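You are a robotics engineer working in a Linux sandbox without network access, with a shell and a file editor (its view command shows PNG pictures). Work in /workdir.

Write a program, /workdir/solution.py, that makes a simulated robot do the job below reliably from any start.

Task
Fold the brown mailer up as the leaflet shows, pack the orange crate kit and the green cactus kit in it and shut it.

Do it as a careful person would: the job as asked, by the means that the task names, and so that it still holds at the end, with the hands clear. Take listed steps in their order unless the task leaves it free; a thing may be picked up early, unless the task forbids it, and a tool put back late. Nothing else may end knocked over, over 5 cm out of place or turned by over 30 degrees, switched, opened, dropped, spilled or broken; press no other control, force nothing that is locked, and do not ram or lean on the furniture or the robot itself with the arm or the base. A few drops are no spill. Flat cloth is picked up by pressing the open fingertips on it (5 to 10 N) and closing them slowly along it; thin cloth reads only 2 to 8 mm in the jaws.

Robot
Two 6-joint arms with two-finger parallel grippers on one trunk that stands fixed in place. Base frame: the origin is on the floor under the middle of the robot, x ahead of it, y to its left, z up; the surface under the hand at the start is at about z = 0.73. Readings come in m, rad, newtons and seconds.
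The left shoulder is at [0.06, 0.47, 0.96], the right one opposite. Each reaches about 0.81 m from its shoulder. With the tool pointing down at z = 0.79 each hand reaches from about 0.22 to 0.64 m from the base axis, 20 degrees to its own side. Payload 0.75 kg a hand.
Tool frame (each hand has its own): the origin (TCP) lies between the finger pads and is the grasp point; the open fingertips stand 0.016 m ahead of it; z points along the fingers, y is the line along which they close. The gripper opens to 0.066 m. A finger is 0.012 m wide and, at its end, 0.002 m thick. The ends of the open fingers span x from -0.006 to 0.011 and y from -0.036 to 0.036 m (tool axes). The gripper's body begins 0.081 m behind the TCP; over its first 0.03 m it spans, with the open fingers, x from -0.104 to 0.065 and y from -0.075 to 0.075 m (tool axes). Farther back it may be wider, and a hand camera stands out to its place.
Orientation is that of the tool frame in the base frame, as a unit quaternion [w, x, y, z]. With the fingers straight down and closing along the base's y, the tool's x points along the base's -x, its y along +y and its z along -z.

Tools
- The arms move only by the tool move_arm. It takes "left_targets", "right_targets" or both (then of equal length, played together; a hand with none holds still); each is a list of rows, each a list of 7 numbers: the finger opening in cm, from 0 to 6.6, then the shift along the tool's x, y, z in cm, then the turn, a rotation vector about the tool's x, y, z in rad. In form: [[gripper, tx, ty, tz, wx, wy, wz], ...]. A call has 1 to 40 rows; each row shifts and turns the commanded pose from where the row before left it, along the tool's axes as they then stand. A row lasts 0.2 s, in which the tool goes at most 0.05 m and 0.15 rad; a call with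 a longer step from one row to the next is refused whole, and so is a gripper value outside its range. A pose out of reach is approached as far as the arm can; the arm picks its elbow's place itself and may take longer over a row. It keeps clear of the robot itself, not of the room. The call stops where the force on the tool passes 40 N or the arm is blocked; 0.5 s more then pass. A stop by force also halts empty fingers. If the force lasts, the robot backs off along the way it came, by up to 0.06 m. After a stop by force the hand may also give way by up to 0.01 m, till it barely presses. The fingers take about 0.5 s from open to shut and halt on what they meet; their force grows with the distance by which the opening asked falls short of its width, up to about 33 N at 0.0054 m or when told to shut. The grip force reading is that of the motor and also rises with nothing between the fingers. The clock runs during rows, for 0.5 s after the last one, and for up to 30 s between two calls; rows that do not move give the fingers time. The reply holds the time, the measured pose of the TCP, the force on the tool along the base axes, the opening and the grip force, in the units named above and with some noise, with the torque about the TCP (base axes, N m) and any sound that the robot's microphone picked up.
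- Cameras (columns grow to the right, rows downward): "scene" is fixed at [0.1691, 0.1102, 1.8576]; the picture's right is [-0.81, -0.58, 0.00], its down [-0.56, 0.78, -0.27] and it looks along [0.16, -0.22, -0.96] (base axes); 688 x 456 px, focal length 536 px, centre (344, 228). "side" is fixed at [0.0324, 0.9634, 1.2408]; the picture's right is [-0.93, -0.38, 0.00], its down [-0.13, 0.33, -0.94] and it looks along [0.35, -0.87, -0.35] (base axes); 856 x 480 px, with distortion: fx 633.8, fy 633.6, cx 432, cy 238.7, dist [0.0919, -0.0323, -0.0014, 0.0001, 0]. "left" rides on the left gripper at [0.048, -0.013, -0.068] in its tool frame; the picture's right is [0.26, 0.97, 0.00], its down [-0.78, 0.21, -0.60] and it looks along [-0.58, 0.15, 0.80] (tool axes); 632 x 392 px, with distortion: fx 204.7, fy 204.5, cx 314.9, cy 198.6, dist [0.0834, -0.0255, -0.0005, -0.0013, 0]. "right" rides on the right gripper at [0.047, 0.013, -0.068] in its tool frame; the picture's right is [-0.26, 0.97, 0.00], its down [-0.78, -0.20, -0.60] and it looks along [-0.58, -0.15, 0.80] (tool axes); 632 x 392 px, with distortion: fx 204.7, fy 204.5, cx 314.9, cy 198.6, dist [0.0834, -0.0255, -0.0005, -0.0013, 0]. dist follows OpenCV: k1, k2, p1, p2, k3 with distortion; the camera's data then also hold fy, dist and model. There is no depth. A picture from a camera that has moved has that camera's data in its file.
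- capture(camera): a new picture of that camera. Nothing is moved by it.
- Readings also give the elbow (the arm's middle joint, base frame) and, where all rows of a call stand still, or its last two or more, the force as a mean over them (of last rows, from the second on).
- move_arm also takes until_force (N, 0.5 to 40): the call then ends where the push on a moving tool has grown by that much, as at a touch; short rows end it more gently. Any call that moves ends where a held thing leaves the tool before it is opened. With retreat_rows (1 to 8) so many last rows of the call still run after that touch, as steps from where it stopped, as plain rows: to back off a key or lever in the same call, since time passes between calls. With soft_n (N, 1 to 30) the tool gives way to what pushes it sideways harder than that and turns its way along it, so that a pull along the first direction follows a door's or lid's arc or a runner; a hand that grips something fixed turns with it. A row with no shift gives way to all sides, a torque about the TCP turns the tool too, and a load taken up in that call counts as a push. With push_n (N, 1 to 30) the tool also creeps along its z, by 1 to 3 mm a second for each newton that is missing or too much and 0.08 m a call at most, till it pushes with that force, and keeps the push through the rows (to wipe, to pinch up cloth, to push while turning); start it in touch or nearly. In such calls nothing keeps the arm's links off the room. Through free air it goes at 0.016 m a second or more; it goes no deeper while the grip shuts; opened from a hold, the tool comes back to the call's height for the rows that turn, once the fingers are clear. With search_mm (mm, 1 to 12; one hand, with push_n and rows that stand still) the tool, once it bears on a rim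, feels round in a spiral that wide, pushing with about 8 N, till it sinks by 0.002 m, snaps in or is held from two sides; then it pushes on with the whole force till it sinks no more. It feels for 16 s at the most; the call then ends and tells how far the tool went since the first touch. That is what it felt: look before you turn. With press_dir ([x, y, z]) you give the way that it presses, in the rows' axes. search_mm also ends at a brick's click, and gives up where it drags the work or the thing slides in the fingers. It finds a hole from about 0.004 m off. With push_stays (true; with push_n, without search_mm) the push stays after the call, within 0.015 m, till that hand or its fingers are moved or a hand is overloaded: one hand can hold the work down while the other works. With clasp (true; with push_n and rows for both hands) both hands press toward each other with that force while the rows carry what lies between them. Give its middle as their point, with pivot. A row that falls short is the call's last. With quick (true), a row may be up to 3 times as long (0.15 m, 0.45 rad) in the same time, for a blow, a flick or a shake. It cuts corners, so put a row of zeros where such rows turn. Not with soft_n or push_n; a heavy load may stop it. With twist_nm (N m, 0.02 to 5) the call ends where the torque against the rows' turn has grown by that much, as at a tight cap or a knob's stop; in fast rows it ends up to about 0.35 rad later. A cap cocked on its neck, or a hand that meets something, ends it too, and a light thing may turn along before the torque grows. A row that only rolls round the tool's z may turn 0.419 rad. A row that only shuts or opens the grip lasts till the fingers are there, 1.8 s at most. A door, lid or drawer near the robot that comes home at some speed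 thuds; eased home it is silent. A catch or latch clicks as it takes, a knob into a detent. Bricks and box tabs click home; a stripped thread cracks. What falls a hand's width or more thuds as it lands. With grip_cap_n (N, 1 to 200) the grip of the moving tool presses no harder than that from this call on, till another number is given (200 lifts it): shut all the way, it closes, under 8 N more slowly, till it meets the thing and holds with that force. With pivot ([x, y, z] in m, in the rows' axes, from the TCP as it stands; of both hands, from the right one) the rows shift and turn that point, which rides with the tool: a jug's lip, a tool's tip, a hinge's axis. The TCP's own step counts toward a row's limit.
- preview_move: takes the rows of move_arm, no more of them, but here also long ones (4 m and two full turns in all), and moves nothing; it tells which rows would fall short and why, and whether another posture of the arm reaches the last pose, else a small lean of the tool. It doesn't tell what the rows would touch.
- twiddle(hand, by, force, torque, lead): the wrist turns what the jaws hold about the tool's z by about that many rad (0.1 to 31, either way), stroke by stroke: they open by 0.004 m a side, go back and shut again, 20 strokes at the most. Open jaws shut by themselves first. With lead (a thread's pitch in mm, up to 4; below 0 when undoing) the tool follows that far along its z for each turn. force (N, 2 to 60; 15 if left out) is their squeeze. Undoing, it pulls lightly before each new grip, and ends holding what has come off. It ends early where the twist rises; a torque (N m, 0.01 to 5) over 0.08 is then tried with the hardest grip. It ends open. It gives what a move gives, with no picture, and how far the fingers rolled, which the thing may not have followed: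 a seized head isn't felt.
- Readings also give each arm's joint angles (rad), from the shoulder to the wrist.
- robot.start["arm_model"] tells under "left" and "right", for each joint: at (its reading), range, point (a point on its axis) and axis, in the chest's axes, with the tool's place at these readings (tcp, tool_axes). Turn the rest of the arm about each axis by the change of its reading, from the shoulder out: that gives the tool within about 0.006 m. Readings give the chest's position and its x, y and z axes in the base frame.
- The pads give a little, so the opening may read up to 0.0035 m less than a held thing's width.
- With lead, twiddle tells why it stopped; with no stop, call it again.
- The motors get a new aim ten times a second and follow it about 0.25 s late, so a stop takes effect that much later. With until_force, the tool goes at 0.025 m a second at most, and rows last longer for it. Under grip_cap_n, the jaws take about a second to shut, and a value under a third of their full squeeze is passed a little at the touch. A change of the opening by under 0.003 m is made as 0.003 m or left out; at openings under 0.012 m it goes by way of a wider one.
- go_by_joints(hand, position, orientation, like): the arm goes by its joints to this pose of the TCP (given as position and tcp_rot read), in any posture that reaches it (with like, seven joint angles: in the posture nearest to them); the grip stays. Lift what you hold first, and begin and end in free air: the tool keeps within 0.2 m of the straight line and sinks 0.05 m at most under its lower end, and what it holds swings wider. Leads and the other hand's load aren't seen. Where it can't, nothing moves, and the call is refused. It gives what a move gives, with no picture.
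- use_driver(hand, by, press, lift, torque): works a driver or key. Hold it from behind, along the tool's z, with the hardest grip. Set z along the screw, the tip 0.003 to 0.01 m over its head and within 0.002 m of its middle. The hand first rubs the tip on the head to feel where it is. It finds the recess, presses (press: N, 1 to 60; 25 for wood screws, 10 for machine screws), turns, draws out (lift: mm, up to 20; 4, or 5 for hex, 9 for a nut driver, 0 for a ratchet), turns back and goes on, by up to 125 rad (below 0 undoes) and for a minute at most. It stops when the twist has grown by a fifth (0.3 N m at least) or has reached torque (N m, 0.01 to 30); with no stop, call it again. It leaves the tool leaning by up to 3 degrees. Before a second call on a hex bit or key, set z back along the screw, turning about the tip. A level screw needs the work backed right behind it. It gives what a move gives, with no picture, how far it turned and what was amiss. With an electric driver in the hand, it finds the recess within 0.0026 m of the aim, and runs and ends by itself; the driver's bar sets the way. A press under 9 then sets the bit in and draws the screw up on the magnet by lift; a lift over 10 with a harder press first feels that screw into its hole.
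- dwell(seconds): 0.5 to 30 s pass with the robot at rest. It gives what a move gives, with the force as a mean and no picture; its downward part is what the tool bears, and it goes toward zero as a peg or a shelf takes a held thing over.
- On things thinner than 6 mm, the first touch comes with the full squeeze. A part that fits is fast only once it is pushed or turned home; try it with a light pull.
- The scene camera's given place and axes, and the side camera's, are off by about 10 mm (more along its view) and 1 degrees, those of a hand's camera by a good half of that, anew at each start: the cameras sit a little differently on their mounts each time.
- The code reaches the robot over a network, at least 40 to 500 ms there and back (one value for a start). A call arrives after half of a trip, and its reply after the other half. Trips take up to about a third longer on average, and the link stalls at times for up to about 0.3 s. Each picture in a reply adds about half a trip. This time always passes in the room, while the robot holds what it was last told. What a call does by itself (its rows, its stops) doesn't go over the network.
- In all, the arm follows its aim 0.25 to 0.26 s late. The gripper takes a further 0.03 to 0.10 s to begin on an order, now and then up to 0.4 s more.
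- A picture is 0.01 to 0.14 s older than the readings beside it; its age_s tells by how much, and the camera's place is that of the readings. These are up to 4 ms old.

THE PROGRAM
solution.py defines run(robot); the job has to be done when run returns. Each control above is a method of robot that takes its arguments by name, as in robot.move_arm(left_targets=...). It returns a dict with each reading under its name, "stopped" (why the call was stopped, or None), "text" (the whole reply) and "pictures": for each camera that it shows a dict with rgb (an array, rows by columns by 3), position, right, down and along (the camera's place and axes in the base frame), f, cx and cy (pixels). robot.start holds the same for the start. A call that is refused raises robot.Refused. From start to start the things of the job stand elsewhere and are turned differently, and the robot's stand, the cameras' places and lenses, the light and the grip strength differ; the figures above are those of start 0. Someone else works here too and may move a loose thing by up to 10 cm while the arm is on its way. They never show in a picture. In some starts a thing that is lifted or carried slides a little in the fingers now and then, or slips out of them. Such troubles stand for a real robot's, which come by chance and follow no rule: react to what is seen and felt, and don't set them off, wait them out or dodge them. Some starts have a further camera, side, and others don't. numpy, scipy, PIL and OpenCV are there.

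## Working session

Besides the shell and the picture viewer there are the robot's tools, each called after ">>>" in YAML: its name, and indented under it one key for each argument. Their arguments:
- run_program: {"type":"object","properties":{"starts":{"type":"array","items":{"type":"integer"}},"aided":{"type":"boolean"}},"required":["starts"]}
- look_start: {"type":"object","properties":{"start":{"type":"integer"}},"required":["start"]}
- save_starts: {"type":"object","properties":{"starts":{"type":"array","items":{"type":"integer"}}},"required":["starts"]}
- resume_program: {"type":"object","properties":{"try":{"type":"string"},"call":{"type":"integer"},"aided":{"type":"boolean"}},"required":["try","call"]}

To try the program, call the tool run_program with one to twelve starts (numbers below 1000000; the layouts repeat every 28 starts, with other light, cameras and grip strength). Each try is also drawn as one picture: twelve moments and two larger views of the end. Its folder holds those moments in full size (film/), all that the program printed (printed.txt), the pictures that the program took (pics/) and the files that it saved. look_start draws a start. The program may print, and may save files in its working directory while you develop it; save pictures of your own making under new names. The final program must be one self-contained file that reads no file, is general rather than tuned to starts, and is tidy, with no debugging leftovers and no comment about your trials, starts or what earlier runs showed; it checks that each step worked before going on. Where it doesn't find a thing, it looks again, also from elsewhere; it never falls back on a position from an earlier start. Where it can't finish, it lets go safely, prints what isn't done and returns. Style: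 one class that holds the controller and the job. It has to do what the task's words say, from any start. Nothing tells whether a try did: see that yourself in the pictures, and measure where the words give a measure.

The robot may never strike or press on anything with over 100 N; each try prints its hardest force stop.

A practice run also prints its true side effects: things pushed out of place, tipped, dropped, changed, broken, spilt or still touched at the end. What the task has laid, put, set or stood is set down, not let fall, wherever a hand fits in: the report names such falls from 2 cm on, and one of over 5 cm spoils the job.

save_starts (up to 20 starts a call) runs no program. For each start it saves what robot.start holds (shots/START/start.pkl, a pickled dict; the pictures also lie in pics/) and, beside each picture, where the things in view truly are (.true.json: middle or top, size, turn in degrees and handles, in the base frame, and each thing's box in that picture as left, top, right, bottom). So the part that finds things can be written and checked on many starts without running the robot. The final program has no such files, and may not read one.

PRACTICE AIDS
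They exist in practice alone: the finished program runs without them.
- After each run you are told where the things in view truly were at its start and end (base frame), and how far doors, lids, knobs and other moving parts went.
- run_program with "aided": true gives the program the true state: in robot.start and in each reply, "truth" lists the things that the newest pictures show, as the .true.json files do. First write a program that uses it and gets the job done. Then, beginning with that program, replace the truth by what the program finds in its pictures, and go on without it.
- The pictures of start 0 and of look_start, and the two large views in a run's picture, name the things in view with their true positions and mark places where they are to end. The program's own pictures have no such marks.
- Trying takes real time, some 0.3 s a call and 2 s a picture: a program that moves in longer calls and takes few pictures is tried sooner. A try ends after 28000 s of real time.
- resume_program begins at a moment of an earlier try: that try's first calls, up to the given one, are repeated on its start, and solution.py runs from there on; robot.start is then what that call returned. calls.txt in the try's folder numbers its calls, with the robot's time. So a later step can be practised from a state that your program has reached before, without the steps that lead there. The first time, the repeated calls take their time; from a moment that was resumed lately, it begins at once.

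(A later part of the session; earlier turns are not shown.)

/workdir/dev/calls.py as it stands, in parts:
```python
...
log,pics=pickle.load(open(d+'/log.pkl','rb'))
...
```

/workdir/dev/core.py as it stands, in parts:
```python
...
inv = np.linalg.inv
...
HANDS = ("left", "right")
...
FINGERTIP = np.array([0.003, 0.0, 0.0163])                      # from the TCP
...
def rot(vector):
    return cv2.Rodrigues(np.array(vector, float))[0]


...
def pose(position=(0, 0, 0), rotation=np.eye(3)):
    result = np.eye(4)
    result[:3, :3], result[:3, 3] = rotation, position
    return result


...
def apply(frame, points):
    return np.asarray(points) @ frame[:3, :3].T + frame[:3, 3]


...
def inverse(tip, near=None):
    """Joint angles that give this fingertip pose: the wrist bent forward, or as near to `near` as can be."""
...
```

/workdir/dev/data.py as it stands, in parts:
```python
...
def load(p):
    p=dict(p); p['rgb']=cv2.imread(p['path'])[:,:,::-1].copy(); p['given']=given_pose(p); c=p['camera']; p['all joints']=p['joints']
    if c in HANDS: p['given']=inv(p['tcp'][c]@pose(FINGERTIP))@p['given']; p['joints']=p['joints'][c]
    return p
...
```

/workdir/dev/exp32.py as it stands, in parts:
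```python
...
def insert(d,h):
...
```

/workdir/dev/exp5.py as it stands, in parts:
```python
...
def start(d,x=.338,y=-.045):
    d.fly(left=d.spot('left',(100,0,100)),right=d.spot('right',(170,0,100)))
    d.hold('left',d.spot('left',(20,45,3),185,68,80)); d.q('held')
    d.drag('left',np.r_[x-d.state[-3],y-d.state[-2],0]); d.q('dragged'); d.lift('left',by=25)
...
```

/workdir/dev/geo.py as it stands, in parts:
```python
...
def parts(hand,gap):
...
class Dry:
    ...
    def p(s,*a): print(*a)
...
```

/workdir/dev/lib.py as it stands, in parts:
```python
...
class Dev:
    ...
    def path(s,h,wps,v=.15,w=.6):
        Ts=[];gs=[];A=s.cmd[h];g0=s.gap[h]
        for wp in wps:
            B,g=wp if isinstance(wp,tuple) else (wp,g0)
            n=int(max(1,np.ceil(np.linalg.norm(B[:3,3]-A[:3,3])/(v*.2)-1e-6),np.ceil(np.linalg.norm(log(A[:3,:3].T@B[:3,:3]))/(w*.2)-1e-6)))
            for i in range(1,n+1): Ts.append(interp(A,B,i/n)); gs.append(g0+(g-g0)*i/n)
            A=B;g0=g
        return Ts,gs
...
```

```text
truly, at the start (base frame, m): brown mailer middle [0.455, -0.211, 0.731], turned -117.0 degrees; orange crate kit middle [0.634, 0.145, 0.738], turned -174.0 degrees; brown mailer inside top [0.458, -0.212, 0.733], turned -117.0 degrees; green cactus kit middle [0.446, 0.165, 0.739], turned 46.0 degrees; brown mailer front wall middle [0.377, -0.171, 0.731], turned to 0.0 degrees (shut 90.0, open 0.0); brown mailer right front ear middle [0.328, -0.269, 0.731], turned to -0.0 degrees (shut 90.0, open 0.0); brown mailer right outer wall middle [0.4, -0.318, 0.731], turned to -0.0 degrees (shut 90.0, open 0.0); brown mailer right wall top middle [0.384, -0.349, 0.731], turned to 0.0 degrees (shut 90.0, open 0.0); brown mailer back wall middle [0.533, -0.251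, 0.731], turned to -0.0 degrees (shut 90.0, open 0.0); brown mailer right back ear middle [0.482, -0.348, 0.731], turned to 0.0 degrees (shut 90.0, open 0.0); brown mailer right inner wall middle [0.369, -0.379, 0.731], turned to 0.0 degrees (shut 90.0, open 0.0); brown mailer left front ear middle [0.428, -0.073, 0.731], turned to -0.0 degrees (shut 90.0, open 0.0); brown mailer left outer wall middle [0.509, -0.104, 0.731], turned to -0.0 degrees (shut 90.0, open 0.0); brown mailer left back ear middle [0.582, -0.152, 0.731], turned to 0.0 degrees (shut 90.0, open 0.0); brown mailer left wall top middle [0.525, -0.073, 0.731], turned to 0.0 degrees (shut 90.0, open 0.0); plant shelf board middle [0.525, 0.624, 0.734], turned -89.0 degrees
truly, at the end (base frame, m): brown mailer middle [0.406, -0.05, 0.731], turned -91.0 degrees; orange crate kit middle [0.345, 0.41, 0.738], turned -134.0 degrees; brown mailer inside top [0.41, -0.05, 0.733], turned -91.0 degrees; green cactus kit middle [0.343, 0.297, 0.739], turned 46.0 degrees; brown mailer right inner wall middle [0.402, -0.239, 0.732], turned to -0.1 degrees (shut 90.0, open 0.0); brown mailer left inner wall middle [0.41, 0.139, 0.732], turned to -0.1 degrees (shut 90.0, open 0.0); brown mailer right wall top middle [0.402, -0.205, 0.732], turned to -0.1 degrees (shut 90.0, open 0.0); brown mailer left wall top middle [0.409, 0.105, 0.732], turned to -0.1 degrees (shut 90.0, open 0.0); brown mailer right outer wall middle [0.403, -0.17, 0.732], turned to 0.1 degrees (shut 90.0, open 0.0); brown mailer left outer wall middle [0.408, 0.07, 0.732], turned to 0.1 degrees (shut 90.0, open 0.0); brown mailer right front ear middle [0.319, -0.158, 0.744], turned to 0.3 degrees (shut 90.0, open 0.0); brown mailer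 left front ear middle [0.324, 0.062, 0.744], turned to 0.8 degrees (shut 90.0, open 0.0); brown mailer right back ear middle [0.485, -0.162, 0.748], turned to 0.1 degrees (shut 90.0, open 0.0); brown mailer left back ear middle [0.49, 0.058, 0.748], turned to 0.2 degrees (shut 90.0, open 0.0); brown mailer right lid wing middle [0.55, -0.145, 0.811], turned to 51.3 degrees (shut 90.0, open 0.0); brown mailer left lid wing middle [0.564, 0.047, 0.796], turned to 0.3 degrees (shut 90.0, open 0.0)
truly, parts that move: brown mailer front wall turns from 90 (shut) to 0 (open) degrees: 0 at the start, 0 to 52.8 on the way, 23.5 at the end; brown mailer right front ear turns from 90 (shut) to 0 (open) degrees: -0 at the start, -0 to 0.4 on the way, 0.3 at the end; brown mailer right outer wall turns from 90 (shut) to 0 (open) degrees: -0 at the start, -0 to 0.8 on the way, 0.1 at the end; brown mailer right wall top turns from 90 (shut) to 0 (open) degrees: 0 at the start, -0.2 to 0 on the way, -0.1 at the end; brown mailer back wall turns from 90 (shut) to 0 (open) degrees: -0 at the start, -0.1 to 83.9 on the way, 33.3 at the end; brown mailer right back ear turns from 90 (shut) to 0 (open) degrees: 0 at the start, 0 to 0.1 on the way, 0.1 at the end; brown mailer right inner wall turns from 90 (shut) to 0 (open) degrees: 0 at the start, -0.2 to 0 on the way, -0.1 at the end; brown mailer left front ear turns from 90 (shut) to 0 (open) degrees: -0 at the start, -0 to 1.4 on the way, 0.8 at the end

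start 195: the program ran to its end; ended at 707 s after 410 calls; force stops 0; side effects: none; picture: runs/111_start195/film.png
truly, at the start (base frame, m): brown mailer middle [0.362, -0.246, 0.731], turned -117.0 degrees; orange crate kit middle [0.587, -0.128, 0.738], turned 75.0 degrees; brown mailer inside top [0.366, -0.247, 0.733], turned -117.0 degrees; green cactus kit middle [0.29, 0.063, 0.739], turned -75.0 degrees; brown mailer right wall top middle [0.293, -0.384, 0.731], turned to 0.0 degrees (shut 90.0, open 0.0); brown mailer right outer wall middle [0.308, -0.353, 0.731], turned to -0.0 degrees (shut 90.0, open 0.0); brown mailer right back ear middle [0.39, -0.383, 0.731], turned to 0.0 degrees (shut 90.0, open 0.0); brown mailer right inner wall middle [0.277, -0.415, 0.731], turned to 0.0 degrees (shut 90.0, open 0.0); brown mailer right front ear middle [0.235, -0.305, 0.731], turned to -0.0 degrees (shut 90.0, open 0.0); brown mailer right lid wing middle [0.473, -0.414, 0.731], turned to 0.0 degrees (shut 90.0, open 0.0); brown mailer back wall middle [0.441, -0.285, 0.731], turned to -0.0 degrees (shut 90.0, open 0.0); brown mailer left front ear middle [0.334, -0.108, 0.731], turned to -0.0 degrees (shut 90.0, open 0.0); brown mailer lid middle [0.518, -0.324, 0.731], turned to -0.0 degrees (shut 90.0, open 0.0); brown mailer front wall middle [0.284, -0.206, 0.731], turned to 0.0 degrees (shut 90.0, open 0.0); brown mailer left inner wall middle [0.447, -0.077, 0.731], turned to 0.0 degrees (shut 90.0, open 0.0); brown mailer left wall top middle [0.431, -0.107, 0.731], turned to 0.0 degrees (shut 90.0, open 0.0)
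truly, at the end (base frame, m): brown mailer middle [0.399, -0.026, 0.732], turned -97.0 degrees; orange crate kit middle [0.341, 0.413, 0.738], turned 46.0 degrees; brown mailer inside top [0.403, -0.027, 0.733], turned -97.0 degrees; green cactus kit middle [0.342, 0.29, 0.739], turned 45.0 degrees; brown mailer left inner wall middle [0.421, 0.162, 0.732], turned to -0.0 degrees (shut 90.0, open 0.0); brown mailer right inner wall middle [0.378, -0.214, 0.732], turned to 0.1 degrees (shut 90.0, open 0.0); brown mailer left front ear middle [0.369, 0.064, 0.767], turned to 87.5 degrees (shut 90.0, open 0.0); brown mailer left wall top middle [0.417, 0.128, 0.732], turned to -0.1 degrees (shut 90.0, open 0.0); brown mailer left lid wing middle [0.53, 0.06, 0.831], turned to 0.2 degrees (shut 90.0, open 0.0); brown mailer right lid wing middle [0.508, -0.14, 0.831], turned to -2.5 degrees (shut 90.0, open 0.0); pink-potted cactus middle [0.48, 0.215, 0.753], turned -81.0 degrees; brown mailer right wall top middle [0.381, -0.18, 0.732], turned to 0.3 degrees (shut 90.0, open 0.0); brown mailer right front ear middle [0.349, -0.107, 0.767], turned to 87.4 degrees (shut 90.0, open 0.0); brown mailer left back ear middle [0.46, 0.055, 0.77], turned to 83.4 degrees (shut 90.0, open 0.0); brown mailer right back ear middle [0.44, -0.119, 0.77], turned to 84.1 degrees (shut 90.0, open 0.0); brown mailer left outer wall middle [0.413, 0.093, 0.732], turned to 0.1 degrees (shut 90.0, open 0.0)
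truly, parts that move: brown mailer right wall top turns from 90 (shut) to 0 (open) degrees: 0 at the start, -0.2 to 0.3 on the way, 0.3 at the end; brown mailer right outer wall turns from 90 (shut) to 0 (open) degrees: -0 at the start, -0 to 0.3 on the way, -0 at the end; brown mailer right back ear turns from 90 (shut) to 0 (open) degrees: 0 at the start, -0.8 to 164.2 on the way, 84.1 at the end; brown mailer right inner wall turns from 90 (shut) to 0 (open) degrees: 0 at the start, -0.2 to 0.1 on the way, 0.1 at the end; brown mailer right front ear turns from 90 (shut) to 0 (open) degrees: -0 at the start, -74 to 170.9 on the way, 87.4 at the end; brown mailer right lid wing turns from 90 (shut) to 0 (open) degrees: 0 at the start, -2.6 to 90.6 on the way, -2.5 at the end; brown mailer back wall turns from 90 (shut) to 0 (open) degrees: -0 at the start, -0 to 134.6 on the way, 59 at the end; brown mailer left front ear turns from 90 (shut) to 0 (open) degrees: -0 at the start, -74 to 168.6 on the way, 87.5 at the end
```

```bash
cd /workdir; awk 'NR%4==0' tmp/mon.txt | head -20; for s in 168 173 175 177 178 179 180 189 192 195; do echo "#### $s"; grep -E "mishap|GAVE|Error|STOPPED" runs/111_start$s/log.txt | cut -c1-110 | sed -E 's/ le-?[0-9].*//' | head -14; done
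```

```text
10:33:17 920 17 0.57
10:37:17 1234 19 1.32
10:41:17 1442 19 0.65
10:45:18 1543 17 0.55
10:49:18 1431 15 0.45
10:53:18 1236 13 0.79
10:57:18 1058 10 0.37
11:01:18 989 7 0.24
11:05:18 372 1 0.49
#### 168
176 270s   mishap: a pose is out of reach
194 293s   mishap: a pose is out of reach
212 318s   mishap: a pose is out of reach
230 342s   mishap: a pose is out of reach
GAVE UP could not fold the back wall: a pose is out of reach
#### 173
299 476s   mishap: a pose is out of reach
322 509s   mishap: a pose is out of reach
350 545s   mishap: a pose is out of reach
   STOPPED fold_side>raise_side:1661 stopped in row 4 (right hand): the force on the tool passed its limit at 
453 687s   mishap: the side flap did not come up
   STOPPED raise_side>pry:1134 stopped in row 5 (right hand): the force on the tool passed its limit at 49 N (
   STOPPED raise_side>pry:1134 stopped in row 2 (right hand): the force on the tool passed its limit at 47 N (
480 724s   mishap: stopped in row 2 (right hand): the force on the tool passed its limit at 47 N (the readings
   STOPPED raise_side>pry:1140 stopped in row 4 (right hand): the force on the tool passed its limit at 41 N (
   STOPPED raise_side>pry:1140 stopped in row 1 (right hand): the force on the tool passed its limit at 42 N (
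506 759s   mishap: stopped in row 1 (right hand): the force on the tool passed its limit at 42 N (the readings
   STOPPED raise_side>pry:1134 stopped in row 6 (right hand): the force on the tool passed its limit at 41 N (
   STOPPED raise_side>pry:1134 stopped in row 1 (right hand): the force on the tool passed its limit at 40 N (
529 790s   mishap: stopped in row 1 (right hand): the force on the tool passed its limit at 40 N (the readings
#### 175
   STOPPED lever_front:1526 stopped in row 7 (right hand): the force on the tool passed its limit at 40 N (the
164 276s   mishap: its check failed
364 631s   mishap: a pose is out of reach
   STOPPED fold_side>latch:1816 stopped in row 4 (right hand): the force on the tool passed its limit at 52 N 
   STOPPED fold_side>latch:1816 stopped in row 2 (right hand): the force on the tool passed its limit at 56 N 
449 767s   mishap: stopped in row 2 (right hand): the force on the tool passed its limit at 56 N (the readings
475 808s   mishap: the jaws missed the side flap
500 848s   mishap: the jaws missed the side flap
GAVE UP could not fold the right side wall: the jaws missed the side flap
#### 177
42 61s   mishap: the orange kit is out of reach
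60 83s   mishap: the orange kit is out of reach
80 108s   mishap: the orange kit is out of reach
98 130s   mishap: the orange kit is out of reach
GAVE UP could not move the kits aside: the orange kit is out of reach
#### 178
23 29s   mishap: its check failed
424 671s   mishap: a pose is out of reach
   STOPPED fold_side>latch:1816 stopped in row 4 (right hand): the force on the tool passed its limit at 59 N 
   STOPPED fold_side>latch:1816 stopped in row 2 (right hand): the force on the tool passed its limit at 58 N 
527 824s   mishap: stopped in row 2 (right hand): the force on the tool passed its limit at 58 N (the readings
552 864s   mishap: the jaws missed the side flap
577 901s   mishap: the jaws missed the side flap
GAVE UP could not fold the right side wall: the jaws missed the side flap
#### 179
284 523s   mishap: a pose is out of reach
303 560s   mishap: a pose is out of reach
326 600s   mishap: a pose is out of reach
345 636s   mishap: a pose is out of reach
GAVE UP could not fold the right ears: a pose is out of reach
#### 180
359 697s   mishap: a pose is out of reach
   STOPPED fold_side>roll_over:1764 stopped in row 12 (right hand): the held thing left the tool; the commande
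   STOPPED fold_side>latch:1816 stopped in row 4 (right hand): the force on the tool passed its limit at 59 N 
   STOPPED fold_side>latch:1816 stopped in row 2 (right hand): the force on the tool passed its limit at 53 N 
463 876s   mishap: stopped in row 2 (right hand): the force on the tool passed its limit at 53 N (the readings
490 923s   mishap: the jaws missed the side flap
515 969s   mishap: the jaws missed the side flap
GAVE UP could not fold the right side wall: the jaws missed the side flap
#### 189
460 913s   mishap: the orange kit is not where it was
472 938s   mishap: the orange kit is not where it was
484 963s   mishap: the orange kit is not where it was
510 1016s   mishap: the orange kit is not where it was
GAVE UP could not pack the orange kit: the orange kit is not where it was
#### 192
   STOPPED lever_front:1526 stopped in row 8 (right hand): the force on the tool passed its limit at 40 N (the
174 287s   mishap: its check failed
203 351s   mishap: a pose is out of reach
223 381s   mishap: a pose is out of reach
241 410s   mishap: a pose is out of reach
259 438s   mishap: a pose is out of reach
GAVE UP could not fold the back wall: a pose is out of reach
#### 195
343 587s   mishap: the side flap did not come up
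363 626s   mishap: the jaws missed the side flap
383 660s   mishap: the jaws missed the side flap
403 694s   mishap: the jaws missed the side flap
GAVE UP could not fold the right side wall: the jaws missed the side flap
```

```bash
cd /workdir && for s in 168 173 175 178 179 180 192; do echo "#### $s"; grep -E "TEXT.*short" runs/111_start$s/log.txt | cut -c1-330 | head -2; done; sed -n '1545,1553p;1630,1640p;1760,1766p' dev/core.py | cut -c1-140
```

```text
#### 168
   TEXT fold_back:1549 right hand out of reach, approached as far as the arm can: row 4 (row 4: joint 2 at its end (1 is at the shoulder); short by 0.01 m and 0.0 rad)
   TEXT fold_back:1549 right hand out of reach, approached as far as the arm can: row 5 (row 5: joint 2 at its end (1 is at the shoulder); short by 0.01 m and 0.0 rad)
#### 173
   TEXT fold_ears>fold_ear:1635 right hand out of reach, approached as far as the arm can: row 6 (row 6: the arm would meet the robot's body; short by 0.008 m and 0.0 rad)
   TEXT withdraw>try_move:1169 right hand out of reach, approached as far as the arm can: row 1 (row 1: the arm would meet the robot's body; short by 0.006 m and 0.017 rad)
#### 175
   TEXT fold_side>hold_upright:1715 left hand out of reach, approached as far as the arm can: row 2 (row 2: joint 2 at its end (1 is at the shoulder); short by 0.012 m and 0.0 rad)
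#### 178
   TEXT fold_side>hold_upright:1715 left hand out of reach, approached as far as the arm can: row 2 (row 2: joint 2 at its end (1 is at the shoulder); short by 0.012 m and 0.0 rad)
#### 179
   TEXT fold_ears>fold_ear:1635 right hand out of reach, approached as far as the arm can: row 6 (row 6: the arm would meet the robot's body; short by 0.003 m and 0.0 rad)
   TEXT withdraw>try_move:1169 right hand out of reach, approached as far as the arm can: row 1 (row 1: the arm would meet the robot's body; short by 0.016 m and 0.017 rad)
#### 180
   TEXT fold_side>hold_upright:1712 left hand out of reach, approached as far as the arm can: row 2 (row 2: joint 2 at its end (1 is at the shoulder); short by 0.004 m and 0.0 rad)
#### 192
   TEXT fold_back:1549 right hand out of reach, approached as far as the arm can: row 7 (row 7: joint 2 at its end (1 is at the shoulder); short by 0.019 m and 0.0 rad)
   TEXT fold_back:1549 right hand out of reach, approached as far as the arm can: row 7 (row 7: joint 2 at its end (1 is at the shoulder); short by 0.019 m and 0.0 rad)
                               self.spot("right", (180, 80, 110), 190, 30, 40), at(start - 10, 170)[0]],
                 left=[self.spot("left", (130, -30, 110), 180, 80, 0), self.spot("left", (30, -45, 80), 90, 65, -90)])
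        self.hold("left", (0, -40), 90, 56, -90, force=20)
        self.drag("left", WALLS_AT, 0.025)
        self.move(speed=0.1, right=[at(start - 10, 160)[0], at(start - 10)[0]])
        self.move(speed=0.07, rest=15, right=[at(a) for a in np.linspace(start, 165, 14)])
        self.move(speed=0.1, right=[at(a)[0] for a in np.linspace(165, 66, 8)[1:]])
        self.move(right=at(66, 170)[0])
        self.fold.update(back=74, lid=-10)
            point[2] = 22
            frame = self.spot(hand, point, 180 + sign * np.interp(angle, [0, 90, 170], [8, -5, -24]), 35, 25)
            return self.beside(hand, frame, *by) if by else frame

        start = self.angle(hand, ear) - 22
        self.fly(gap=0, **{hand: at(start, *ray(start + 12) * [40, -40 * sign], 20)})
        self.look(wall)
        self.move(speed=0.15, **{hand: at(start)})
        for part in np.array_split(np.linspace(start + 15, 174, 14), 4):
            self.move(speed=0.07, **{hand: [at(a) for a in part]})
            self.probe("ear")
        self.fold.update({own(hand, "outer"): 90, own(hand, "top"): 81, own(hand, "inner"): 98,
                          own(hand, "back ear"): 90, own(hand, "front ear"): 90})
        for keys in (((46, 65, 60, 1.5, 2), (34, 73, 55, 2, 1.5), (26, 81, 47, 2, 1), (21, 89, 38, 2, 0)),
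                     ((20, 92, 32, 1, 0), (20, 88, 24, 1, 0), (20, 85, 18, 1, 0), (20, 85, 14, 1, 0))):
            self.move(speed=0.04, spin=0.3, **{hand: [self.astride_side(hand, *key) for key in keys]})
            self.probe("in")
            expect(self.lag(hand) < 0.018, "the side wall does not roll")
```

```bash
cd /workdir && cat src/a_base.py | sed -n 1,125p; python3 - <<'E'
import pickle,numpy as np
np.set_printoptions(precision=0,suppress=True,linewidth=170)
for s in (168,173,175,177,178,179,180,189,192,195):
    L,P=pickle.load(open(f'runs/111_start{s}/log.pkl','rb'))
    st=L[-1]['state']
    print(s,'L',st[6:12]*1000,st[12:18]*1000,'R',st[24:30]*1000,st[30:36]*1000, 'q2max',[round(max(l[h+'_joint angles'][1] for l in L),3) for h in('left','right')], L[0].get('left_joint angles') is None)
E
python3 -c "
import pickle;print(pickle.load(open('/workdir/shots/0/start.pkl','rb'))['arm_model']['left']['range'])"
```

```text
import re

import cv2
import numpy as np
from scipy.spatial.transform import Rotation

inv = np.linalg.inv
norm = np.linalg.norm
rad = np.radians

HANDS = ("left", "right")
SIDE = {"left": -1, "right": 1}      # which end of the mailer a hand works at
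OTHER = {"left": "right", "right": "left"}
TABLE = 0.73

# The arm: link lengths, and how its soft joints give and stick.
UPPER_ARM, FOREARM, HAND, UPPER_ARM_BEND = 0.3058, 0.3, 0.1998, 0.1974
FINGERTIP = np.array([0.003, 0.0, 0.0163])                      # from the TCP
GIVE = 1 / np.array([43.0, 265.0, 227.0, 78.0, 37.0, 10.4])     # rad per N m
STICK = np.array([5.5, 11.0, 9.0, 0.0, 4.0, 0.0]) / 1000        # rad
OPEN = 0.066
BODY = np.array([(-112, 0, -100), (-112, 0, -166), (60, 0, -80), (0, 75, -131), (0, -75, -131)]) / 1000
PLATE = (0.195, 0.85)                                           # the robot's own plate: up to this x and z


def rot(vector):
    return cv2.Rodrigues(np.array(vector, float))[0]


def rotvec(matrix):
    return Rotation.from_matrix(matrix).as_rotvec()


def turn(axis, degrees):
    """Rotation about x, y or z (axis 0, 1 or 2)."""
    return rot(np.eye(3)[axis] * rad(degrees))


def facing(azimuth, slope, roll):
    """A tool that points toward an azimuth and down by a slope. At roll 0 its camera is underneath."""
    return turn(2, azimuth) @ turn(1, 90 + slope) @ turn(2, roll)


def pose(position=(0, 0, 0), rotation=np.eye(3)):
    result = np.eye(4)
    result[:3, :3], result[:3, 3] = rotation, position
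    return result


def nudge(six):
    return pose(six[:3], rot(six[3:]))


def apply(frame, points):
    return np.asarray(points) @ frame[:3, :3].T + frame[:3, 3]


def shifted(frame, by):
    return pose(frame[:3, 3] + by, frame[:3, :3])


def between(a, b, share):
    swing = rotvec(a[:3, :3].T @ b[:3, :3])
    return pose(a[:3, 3] + share * (b - a)[:3, 3], a[:3, :3] @ rot(share * swing))


def apart(a, b):
    """Distance and angle between two poses."""
    return norm((b - a)[:3, 3]), norm(rotvec(a[:3, :3].T @ b[:3, :3]))


def unit(vector):
    return np.asarray(vector, float) / norm(vector)


def mm(*values):
    return np.array(values, float) / 1000


def ray(degrees):
    return np.array([np.cos(rad(degrees)), np.sin(rad(degrees))])


def raised(frame, height):
    return shifted(frame, mm(0, 0, height))


def expect(condition, trouble):
    if not condition:
        raise RuntimeError(trouble)


def wrap(angle):
    return (angle + np.pi) % (2 * np.pi) - np.pi


def forward(q):
    """Pose of the fingertips' middle, from the shoulder, and its position Jacobian."""
    waist = rot([0, 0, q[0]])
    elbow = waist @ rot([0, q[1] + UPPER_ARM_BEND, 0]) @ [0, 0, UPPER_ARM]
    fore = waist @ rot([0, q[1] + q[2], 0])
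    wrist = elbow + fore[:, 2] * FOREARM
    rolled = fore @ rot([0, 0, q[3]])
    tool = rolled @ rot([0, q[4], 0]) @ rot([0, 0, q[5]])
    tip = wrist + tool @ (FINGERTIP + [0, 0, HAND])
    axes = [waist[:, 2], waist[:, 1], waist[:, 1], fore[:, 2], rolled[:, 1], tool[:, 2]]
    levers = tip - np.array([np.zeros(3), np.zeros(3), elbow, wrist, wrist, wrist])
    return pose(tip, tool), np.cross(axes, levers).T


def inverse(tip, near=None):
    """Joint angles that give this fingertip pose: the wrist bent forward, or as near to `near` as can be."""
    tool = tip[:3, :3]
    wrist = tip[:3, 3] - tool @ (FINGERTIP + [0, 0, HAND])
    cosine = (wrist @ wrist - UPPER_ARM ** 2 - FOREARM ** 2) / (2 * UPPER_ARM * FOREARM)
    bend = np.arccos(np.clip(cosine, -1, 1))
    lean = np.arctan2(norm(wrist[:2]), wrist[2]) - np.arctan2(
        FOREARM * np.sin(bend), UPPER_ARM + FOREARM * np.cos(bend))
    waist = np.arctan2(wrist[1], wrist[0])
    m = (rot([0, 0, waist]) @ rot([0, lean + bend, 0])).T @ tool
    angles = np.array([np.arctan2(m[1, 2], m[0, 2]), np.arccos(np.clip(m[2, 2], -1, 1)),
                       np.arctan2(m[2, 1], -m[2, 0])])
    flipped = wrap(angles * [1, -1, 1] + [np.pi, 0, np.pi])
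    best = angles if near is None else min(angles, flipped, key=lambda a: np.abs(a - near[3:]).sum())
    return np.r_[waist, lean - UPPER_ARM_BEND, bend + UPPER_ARM_BEND, best]
168 L [-1. -1. -1.  1.  3. -0.] [ 8.  7.  1. -5. -1. -1.] R [-1.  0. -1.  3.  1. -0.] [-4. -3. -1.  3. 11.  7.] q2max [1.087, 1.232] False
173 L [ 1. -2. -2. -0. -2. -0.] [ -3.   1.  -7.   7. -10.   4.] R [ 2.  2.  2. -2. -1.  0.] [-4. -3. -3.  8. -3.  6.] q2max [1.164, 1.197] False
175 L [-2. -1. -2.  1. -7.  0.] [ -2.   1.  -6.   6. -15.   1.] R [ 5. -2.  1.  0.  0. -0.] [  7.   0.  -2. -10.  -4.  -2.] q2max [1.239, 1.227] False
177 L [-0. -4. -2.  4. -4. -0.] [ 2. -1.  2. 10. -6. -1.] R [-1.  4. -1. -7. -3.  0.] [ 5.  2.  4.  4. -0. -2.] q2max [1.077, 0.436] False
178 L [ 3.  2. -1. -4. -4.  0.] [ -8.   1.   3.  -2. -11.   2.] R [-2.  1.  0.  2. -1. -0.] [-5. -1.  8.  4. -7.  0.] q2max [1.23, 1.157] False
179 L [-1. -1. -1.  2. -2.  0.] [-1. -1. -4. -6.  3. -1.] R [-0. -1.  1.  3.  3. -0.] [ 2.  1. -9.  3.  2.  3.] q2max [1.082, 1.182] False
180 L [ 1. -2. -2.  2. -5. -0.] [ 9.  0. -5. -8.  3. -4.] R [ 1.  1. -1. -3. -2. -0.] [-4.  3. -1.  1. -1.  3.] q2max [1.264, 1.203] False
189 L [ 2.  0. -3. -5. -2.  0.] [-6.  6.  1.  3.  9. -2.] R [-2.  1.  1.  0.  1. -0.] [-9.  6. 13. -8. 12.  2.] q2max [1.236, 1.182] False
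192 L [-1. -5. -0. -3.  3. -0.] [-4.  1.  6.  1. -3. -3.] R [ 0.  3. -1. -2.  2.  0.] [ 3. -2.  7. -3.  9.  1.] q2max [1.058, 1.232] False
195 L [ 0. -3. -0.  3. -3.  0.] [-0.  1.  2. -1. -2.  1.] R [ 1. -0. -2. -2. -6. -0.] [ 1.  3. -2.  1. 10.  2.] q2max [1.058, 1.216] False
[[-3.05433, 3.05433], [-1.81514, 1.22173], [0.0, 0.0], [0.03491, 3.10669], [-3.05433, 3.05433], [-1.8326, 2.19911], [-3.05433, 3.05433]]
```

```bash
cd /workdir && cat > dev/lim.py <<'E'
import sys; sys.path.insert(0,'/workdir/dev')
from geo import *
np.set_printoptions(precision=0,suppress=True,linewidth=170)
run=sys.argv[1]
for s in sys.argv[2:]:
    L,P=pickle.load(open(f'/workdir/runs/{run}_start{s}/log.pkl','rb')); sh=P[0]['shoulder']; st=L[-1]['state']
    ok={}; bad=[]; okp=(1e3,''); 
    for l in L:
        if l['call']!='move_arm': continue
        for h in HANDS:
            rows=l['args'].get(h+'_targets')
            if rows is None: continue
            T=l['aim'][h].copy(); Q=[]; D=[]
            for r in rows[::-1]:
                F=T@pose(FINGERTIP); Q.append(inverse(inv(sh[h])@F)[1]); W=np.vstack([apply(F,p[::2]) for p in parts(h,r[0]/100).values()]); D.append(np.hypot(np.maximum(W[:,0]-.18,0),np.maximum(W[:,2]-.835,0)).min()*1000)
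                T=T@inv(pose(np.array(r[1:4])/100,rot(r[4:])))
            Q=Q[::-1]; D=D[::-1]
            m=re.search(h+r' hand out of reach.*?\(row (\d+): ([a-z]+ [a-z0-9]+)',l['text'])
            if m: i=int(m[1])-1; bad.append(f"{l['where'][-16:]} {m[2]} q2 {Q[max(i-1,0)]:.3f}>{Q[i]:.3f} pl {D[max(i-1,0)]:.0f}>{D[i]:.0f}")
            elif not l['stopped']:
                w=l['where'].split('>')[-1].split(':')[0]; ok[w]=max(ok.get(w,0),max(Q)); okp=min(okp,(round(min(D)),w))
    print(s,'L',st[0:6]*1000,'R',st[18:24]*1000,'| ok',' '.join(f'{w}={q:.3f}' for w,q in ok.items() if q>1.15),okp,'| bad',*bad[:2])
E
python3 dev/lim.py 111 168 173 175 177 178 179 180 189 192 195
```

```text
168 L [-8. -2. -3. 63. -2.  5.] R [ -4.  -5.   1.  57. -57. -10.] | ok try_move=1.231 fold_back=1.203 (7, 'park') | bad fold_back:1549 joint 2 q2 1.228>1.241 pl 310>309 fold_back:1549 joint 2 q2 1.232>1.247 pl 309>308
173 L [-14.  -1.   0.  23. -15. -86.] R [  3.  -1.   7. -29.   8.  -7.] | ok fold_back=1.196 fold_ear=1.156 (0, 'fold_ear') | bad rs>fold_ear:1635 the arm q2 0.482>0.497 pl 8>0 aw>try_move:1169 the arm q2 0.492>0.492 pl 0>0
175 L [ 6. -0.  4. -2. -9. 14.] R [-10.   1.  -4.  45.  -2.   8.] | ok grip=1.323 try_move=1.300 fold_back=1.232 fold_ear=1.161 hold_upright=1.323 (0, 'fold_ear') | bad old_upright:1715 joint 2 q2 1.287>1.324 pl 204>198
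177 L [-19.   2.  -2.  49.  -2. -37.] R [ 16.   1.  -0. -83.  19.  28.] | ok  (40, 'park') | bad
178 L [  35.   -3.   -0. -133.  -18.  -24.] R [ -6.  -1.   4. -16. -17.  43.] | ok grip=1.323 try_move=1.294 fold_ear=1.194 hold_upright=1.323 (0, 'fold_ear') | bad old_upright:1715 joint 2 q2 1.288>1.325 pl 196>191
179 L [ 0. -0.  2. 12.  0. -4.] R [ -2.  -1.  -3.  31. -19. -29.] | ok fold_back=1.181 (0, 'try_move') | bad rs>fold_ear:1635 the arm q2 0.476>0.486 pl 11>0 aw>try_move:1169 the arm q2 0.416>0.416 pl 0>0
180 L [ -1.  -1.  -2. -32. -33.  23.] R [ -1.   1.  -2. -32.  20. -77.] | ok grip=1.329 try_move=1.281 fold_back=1.205 hold_upright=1.329 (0, 'fold_ear') | bad old_upright:1712 joint 2 q2 1.032>1.255 pl 198>215
189 L [ 11.  -4.  -2. -50.  22. -83.] R [-1. -1. -1. -8. 12. 21.] | ok grip=1.330 fold_back=1.176 fold_ear=1.169 hold_upright=1.330 (0, 'fold_ear') | bad
192 L [-10.   0.  -7.  21. -27.  13.] R [ 12.  -3.  -0. -66.  10.  -6.] | ok try_move=1.244 fold_back=1.182 (7, 'lever_front') | bad fold_back:1549 joint 2 q2 1.253>1.275 pl 327>327 fold_back:1549 joint 2 q2 1.246>1.268 pl 326>327
195 L [  3.   1.  -1. -13.   3. -32.] R [ -2.  -2.   3.  -2.   9. -11.] | ok fold_back=1.214 (1, 'fold_ear') | bad
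```

```bash
cd /workdir && cat dev/calls.py | head -30; W=170 dev/LG 111 179 'XX' | grep -v "_kit " | sed -n '/== 5/,/== 10/p' | head -42
```

```text
"""calls.py run start c0 c1 : per call, the true mailer pose and both fingertips in its frame"""
import sys,glob,pickle; sys.path.insert(0,'/workdir/dev')
from run import *
run,start,c0,c1=sys.argv[1:5]
d=glob.glob(f'/workdir/runs/{int(run):03d}_start{start}')[0]
log,pics=pickle.load(open(d+'/log.pkl','rb'))
s=Aided.__new__(Aided); s.__dict__.update(pickle.load(open(sorted(glob.glob(d+'/ck_*'))[-1],'rb'))); s.truth=dict(s.truth)
I=lambda v:','.join(f'{x:.0f}' for x in v)
for r in log:
    seen={t['name'].replace('brown mailer ',''):t for t in r.get('truth',[])}; s.truth.update(seen)
    if int(c0)<=r['ncall']<=int(c1):
        s.note(r); s.state=r['state'].copy(); s.state[-3:]=s.true_place()+s.gauge; B=inv(s.mailer()); o=''
        for h in HANDS:
            if h+'_targets' in r['args'] or r['call']!='move_arm':
                T=B@s.tip(h); o+=f" {h[0]}({I(T[:3,3]*1000)}) goal({I((B@r['goal'][h][0])[:3,3]*1000)}) g{r[h+'_finger_gap']*1000:.0f} F({I(B[:3,:3]@r[h+'_ft_force'])})"
        print(r['ncall'],r['where'].split('>')[-1],I(s.true_place()*[1e3,1e3,57.3]),o,s.angles(seen) if os.environ.get('A') else '',(r['stopped'] or '')[:20])
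== 5 lift the lid (call 144, 250s, real cpu 44s)
149 look23 lift_lid>hold:1079 q0.18  | 341,-49,-93 
154 look24 lift_lid>pry:1133 q0.18  | 341,-49,-93 
156   squeezed le2,1,1 g0.0 re-1,1,-1 g66.1 | 341,-50,-93 
   hoped 0.20 unchanged 0.20
162 look25 lift_lid:1482 q0.20  | 341,-50,-93 rw=43
170 look26 lift_lid>hold:1079 q0.19 lfe~-7 | 341,-49,-93 rw=90
   hoped 0.25 unchanged 0.25
179 look27 lift_lid:1497 q0.25 rw~51 | 343,-51,-93 B=40
185 look28 lift_lid>drag:1110 q0.28  | 383,-56,-93 B=36
== 6 lift the front wall (call 188, 326s, real cpu 57s)
192 look29 lever_front:1517 q0.30  | 383,-56,-93 B=36
193   at edge le2,2,0 g65.8 re-1,-6,0 g66.0 | 385,-56,-93 B=35
   hoped 0.32 unchanged 0.32
208 look30 lever_front:1532 q0.32 F~24 | 386,-52,-93 rw=50
== 7 fold the back wall (call 209, 377s, real cpu 63s)
214 look31 fold_back>hold:1079 q0.26  | 386,-52,-93 F=23 B=35 rw=50
   hoped 0.25 unchanged 0.25
224 look32 fold_back:1556 q0.25 L~-2 | 387,-53,-93 F=23 B=71 rw=50
== 8 fold the front wall (call 225, 413s, real cpu 68s)
230 look33 fold_front>hold:1079 q0.27  | 387,-53,-93 F=23 B=71 L=-4 rw=50
234   press 14 le1,5,2 g25.0 re-2,6,1 g0.0 | 399,-49,-100 F=145 B=69 lfe=-24 rw=50 rfe=-24
   hoped 0.25 unchanged 0.25
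238 look34 fold_front:1586 q0.25  | 399,-49,-100 F=76 B=69 L=-4 lfe=-8 rw=50 rfe=-8
241   press 20 le1,3,-3 g23.4 re-2,6,1 g0.0 | 399,-49,-100 F=160 B=69 lfe=-74 rw=50 rfe=-74
   hoped 0.25 unchanged 0.25
245 look35 fold_front:1586 q0.25  | 399,-49,-100 F=92 B=69 L=-4 lfe=-38 rw=50 rfe=-38
252 look36 fold_front:1593 q0.28 F~92 | 398,-49,-100 lfe=-38 rw=50 rfe=-38
== 9 fold the right ears (call 253, 467s, real cpu 79s)
258 look37 hold_floor>hold:1079 q0.29 B~65 | 398,-49,-100 F=92 B=69 L=-4 lfe=-38 rw=50 rfe=-38
264 look38 fold_ears>crease:1156 q0.25  | 398,-49,-100 F=88 B=69 L=-4 lfe=-38 rw=50 rfe=-38
275 look39 fold_ears>fold_ear:1636 q0.27  | 398,-49,-100 F=88 B=67 lfe=-37 rw=-3 rfe=-37
277   ear le2,-0,0 g26.0 re1,2,1 g0.0 | 398,-49,-100 F=88 B=80 L=-3 lfe=-37 rw=-3 rfe=-37 rbe=28
278   ear le2,-0,0 g26.0 re1,3,0 g0.0 | 398,-49,-100 F=88 B=73 L=-3 lfe=-37 rw=-3 rfe=-37 rbe=89
279   ear le2,-0,0 g26.0 re-2,2,2 g0.0 | 398,-49,-100 F=88 B=66 L=-3 lfe=-37 rw=-3 rfe=-37 rbe=132
280   ear le2,-0,0 g26.0 re-3,1,1 g0.0 | 398,-49,-100 F=88 B=58 L=-3 lfe=-37 rw=-3 rfe=-37 rbe=165
   TEXT fold_ears>fold_ear:1635 right hand out of reach, approached as far as the arm can: row 6 (row 6: the arm would meet the robot's body; short by 0.003 m and 0.0 rad
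284   mishap: a pose is out of reach le2,-0,0 g26.0 re0,0,0 g0.0 | 398,-49,-100 F=88 B=58 L=-3 lfe=-37 rfe=-37 rbe=86
   TEXT withdraw>try_move:1169 right hand out of reach, approached as far as the arm can: row 1 (row 1: the arm would meet the robot's body; short by 0.016 m and 0.017 ra
287   cut short: a pose is out of reach le2,2,1 g34.0 re0,0,0 g8.0 | 399,-50,-100 F=86 B=58 L=-3 lfe=-37 rfe=-37 rbe=86
   TEXT withdraw>try_move:1169 right hand out of reach, approached as far as the arm can: row 1 (row 1: the arm would meet the robot's body; short by 0.037 m and 0.017 ra
288   cut short: a pose is out of reach le2,2,1 g34.0 re0,0,0 g8.0 | 399,-50,-100 F=86 B=58 L=-3 lfe=-37 rfe=-37 rbe=86
```

```bash
cd /workdir && W=190 dev/LG 111 195 'lfe|lbe|rfe|rbe|L|rw|B|F' | grep -v "_kit " | sed -n '/== 11/,$p' | head -16; A=1 python3 dev/calls.py 111 195 325 343 | sed -E 's/ (lfe|lbe|rfe|rbe|L|rw|B|F)=-?[0-9]+//g; s/ l\([^)]*\) goal\([^)]*\) g[0-9]+ F\([^)]*\)//'; python3 - <<'E'
import re
for s in (168,173,175,177,178,179,180,189,192,195):
    print(s,[l.split('gauge')[1].strip() for l in open(f'/workdir/runs/111_start{s}/log.txt') if 'gauge' in l])
E
```

```text
== 11 fold the right side wall (call 314, 548s, real cpu 90s)
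319 look42 hold_floor>hold:1079 q0.27 B~54 rbe~60 | 403,-43,-97
327 look43 hold_floor>drag:1110 q0.30 B~54 rbe~58 | 398,-26,-97
332 look44 raise_side>pry:1133 q0.26 B~54 rbe~58 | 398,-26,-97
334   squeezed le-0,-3,2 g26.1 re-2,1,-0 g66.0 | 398,-25,-97
   hoped 0.27 unchanged 0.23
343 look45 raise_side:1667 q0.27 B~55 ri~-11 rbe~59 | 398,-25,-97
343   mishap: the side flap did not come up le-0,-4,2 g26.1 re1,-1,1 g56.8 | 398,-25,-97
353 look46  q0.26 ro~61 rt~16 ri~48 rbe~58 | 396,-25,-97
358 look47 hold_floor>hold:1079 q0.24 B~55 ro~62 rbe~58 | 396,-25,-97
363   mishap: the jaws missed the side flap le1,1,1 g26.1 re3,1,-1 g0.0 | 397,-25,-97
373 look48  q0.24 E-3,1,-0 ro~61 rt~16 ri~49 rbe~58 | 398,-25,-97
378 look49 hold_floor>hold:1079 q0.25 B~56 ro~61 ri~47 rbe~59 | 398,-25,-97
383   mishap: the jaws missed the side flap le2,-0,1 g26.1 re3,1,-1 g0.0 | 398,-26,-97
393 look50  q0.26 E-3,1,-0 rt~15 ri~48 rbe~59 | 399,-26,-97
398 look51 hold_floor>hold:1079 q0.25 B~56 ro~62 ri~48 rbe~59 | 399,-26,-97
328 fold_side:1837 398,-26,-97  r(191,-25,108) goal(188,-23,110) g66 F(5,-4,2) 
329 pry:1132 398,-26,-97  r(193,-1,31) goal(190,-3,31) g66 F(4,-5,3) 
333 pry:1134 398,-25,-97  r(193,3,6) goal(191,-3,6) g65 F(1,-1,10) 
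334 pry:1140 398,-25,-97  r(185,-2,6) goal(187,-2,6) g66 F(14,-1,8) 
335 pry:1142 398,-25,-97  r(159,-12,48) goal(169,-2,51) g66 F(1,-1,-5) 
336 pry:1144 398,-25,-97  r(172,-2,83) goal(168,-2,86) g66 F(-7,5,-4) 
337 raise_side:1660 398,-25,-97  r(237,-0,5) goal(237,-3,3) g0 F(0,-3,5) 
338 raise_side:1661 398,-25,-97  r(88,-0,103) goal(85,-2,106) g0 F(5,-5,2) 
339 raise_side:1663 398,-25,-97  r(182,-4,61) goal(183,-2,61) g0 F(-1,1,3) 
340 raise_side:1665 398,-25,-97  r(255,-14,91) goal(255,-13,90) g57 F(-3,5,-5) 
168 ['[9.  7.1 0.3]', '[6.5 6.5 0.7]']
173 ['[ 0.7 -2.9 -0.3]', '[ 1.7 -2.8 -0.1]']
175 ['[ 3.8 -1.5  0.4]', '[3.7 0.1 0.7]']
177 ['[-1.8 -3.6 -0.6]']
178 ['[ 2.9 -1.4  0.5]', '[ 3.6 -3.3  0.2]', '[  3.6  -4.3 360.1]']
179 ['[1.8 2.7 0.2]', '[  2.1   1.1 360.2]']
180 ['[ 1.3 -4.7 -1.1]', '[ 3.6 -4.8 -1.2]']
189 ['[-1.9 -1.4 -0.7]', '[-1.7 -1.5 -0.6]']
192 ['[-0.5 -4.  -0.8]', '[ 2.6 -3.9 -1. ]']
195 ['[-0.1 -1.8  0.4]', '[-0.  -3.2  0.4]']
```

```bash
cd /workdir && A=1 python3 dev/calls.py 111 173 438 454 | sed -E 's/ (lfe|lbe|rfe|rbe|L|rw|B|F)=-?[0-9]+//g; s/ l\([^)]*\) goal\([^)]*\) g[0-9]+ F\([^)]*\)//'; A=1 python3 dev/calls.py 111 173 476 480 | sed -E 's/ (lfe|lbe|rfe|rbe|L|rw|B|F)=-?[0-9]+//g; s/ l\([^)]*\) goal\([^)]*\) g[0-9]+ F\([^)]*\)//';  grep -h "squeezed\|at edge" runs/111_start*/log.txt | cut -c1-75
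```

```text
438 pry:1132 395,-27,-100  r(191,2,35) goal(191,-1,31) g66 F(3,-3,3) 
442 pry:1134 395,-27,-100  r(191,2,7) goal(192,-1,6) g66 F(-2,3,11) 
443 pry:1140 390,-30,-100  r(186,6,7) goal(184,3,6) g66 F(16,1,14) 
444 pry:1142 389,-29,-100  r(170,4,49) goal(167,4,51) g66 F(11,1,-2) rt=15 ri=27 
445 pry:1144 389,-28,-101  r(177,10,79) goal(177,8,78) g66 F(-7,5,-4) ri=8 
446 raise_side:1660 389,-28,-101  r(240,8,3) goal(236,9,3) g0 F(0,-1,4) ri=8 
447 raise_side:1661 389,-28,-101  r(232,11,4) goal(83,6,106) g0 F(-0,0,4) ri=8 stopped in row 4 (ri
448 raise_side:1661 394,-19,-100  r(96,-2,94) goal(93,1,106) g0 F(6,-5,2) ri=18 
449 raise_side:1663 394,-19,-100  r(193,-1,55) goal(191,1,61) g0 F(-2,1,4) ri=18 
450 raise_side:1665 394,-19,-100  r(265,-8,87) goal(263,-9,90) g57 F(-3,5,-5) ri=18 
454 try_move:1169 394,-19,-100  r(268,-8,83) goal(265,-8,87) g57 F(0,2,2) ri=18 
479 pry:1134 394,-19,-100  r(189,-3,7) goal(189,0,-7) g66 F(0,0,3) ri=18 stopped in row 5 (ri
480 pry:1134 395,-19,-100  r(189,-3,7) goal(190,-1,-7) g66 F(0,0,3) ri=18 stopped in row 2 (ri
116 165s   squeezed le1,-0,2 g0.0 re-1,0,-2 g66.1 | 330,-50,-90 
152 220s   at edge le2,1,1 g65.9 re3,5,-0 g65.9 | 389,-58,-88 B=34
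167 255s   squeezed le-0,1,1 g0.0 re-2,-1,-1 g65.9 | 340,-40,-93 
203 311s   at edge le0,1,1 g65.9 re3,4,-1 g65.9 | 398,-48,-92 B=32
443 674s   squeezed le2,-3,1 g25.9 re2,3,0 g65.9 | 390,-30,-100 F=79 B=60 l
112 175s   squeezed le-3,4,2 g0.0 re-1,-2,-0 g66.1 | 338,-42,-93 
148 237s   at edge le-1,3,-0 g65.7 re-1,-9,0 g66.1 | 385,-54,-92 B=32
169 288s   at edge le1,4,10 g65.7 re1,-15,-0 g66.1 | 397,-52,-93 F=6 B=32
332 573s   squeezed le3,-3,2 g25.8 re2,2,1 g66.1 | 392,-37,-100 F=78 B=57 l
186 276s   squeezed le0,5,0 g0.0 re-0,-1,-0 g65.9 | 336,-42,-93 
222 336s   at edge le1,3,3 g65.9 re0,-3,-0 g65.9 | 382,-49,-95 B=33
392 617s   squeezed le-7,1,-0 g25.9 re-2,1,1 g65.9 | 394,-25,-103 F=77 B=60
156 267s   squeezed le2,1,1 g0.0 re-1,1,-1 g66.1 | 341,-50,-93 
193 336s   at edge le2,2,0 g65.8 re-1,-6,0 g66.0 | 385,-56,-93 B=35
127 244s   squeezed le-0,2,2 g0.0 re-2,1,-0 g66.0 | 335,-40,-91 
165 315s   at edge le1,-1,-0 g65.5 re1,-5,1 g66.0 | 390,-45,-92 B=34
331 639s   squeezed le-1,0,1 g26.0 re-1,-0,0 g66.0 | 395,-25,-101 F=79 B=60
97 188s   squeezed le-2,4,2 g0.0 re-1,-1,-0 g66.1 | 340,-43,-91 
134 264s   at edge le1,1,1 g66.1 re-3,-11,0 g66.1 | 385,-53,-92 B=34
297 608s   squeezed le-3,-0,1 g25.5 re-2,2,1 g66.1 | 399,-27,-101 F=76 B=60
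405 809s   squeezed le1,1,-0 g66.1 re0,2,2 g25.5 | 399,-30,-91 F=88 B=89 lf
122 187s   squeezed le-4,3,1 g0.0 re-1,0,-0 g66.0 | 341,-39,-93 
158 248s   at edge le-1,3,1 g66.0 re1,1,-0 g66.0 | 390,-48,-91 B=34
179 300s   at edge le2,2,10 g66.0 re2,-1,-1 g66.0 | 404,-48,-91 F=3 B=34
135 225s   squeezed le2,0,1 g0.0 re-1,-1,-1 g66.0 | 341,-42,-93 
171 288s   at edge le4,0,0 g65.7 re2,-8,-1 g66.0 | 385,-46,-91 B=34
334 574s   squeezed le-0,-3,2 g26.1 re-2,1,-0 g66.0 | 398,-25,-97 F=78 B=58
```

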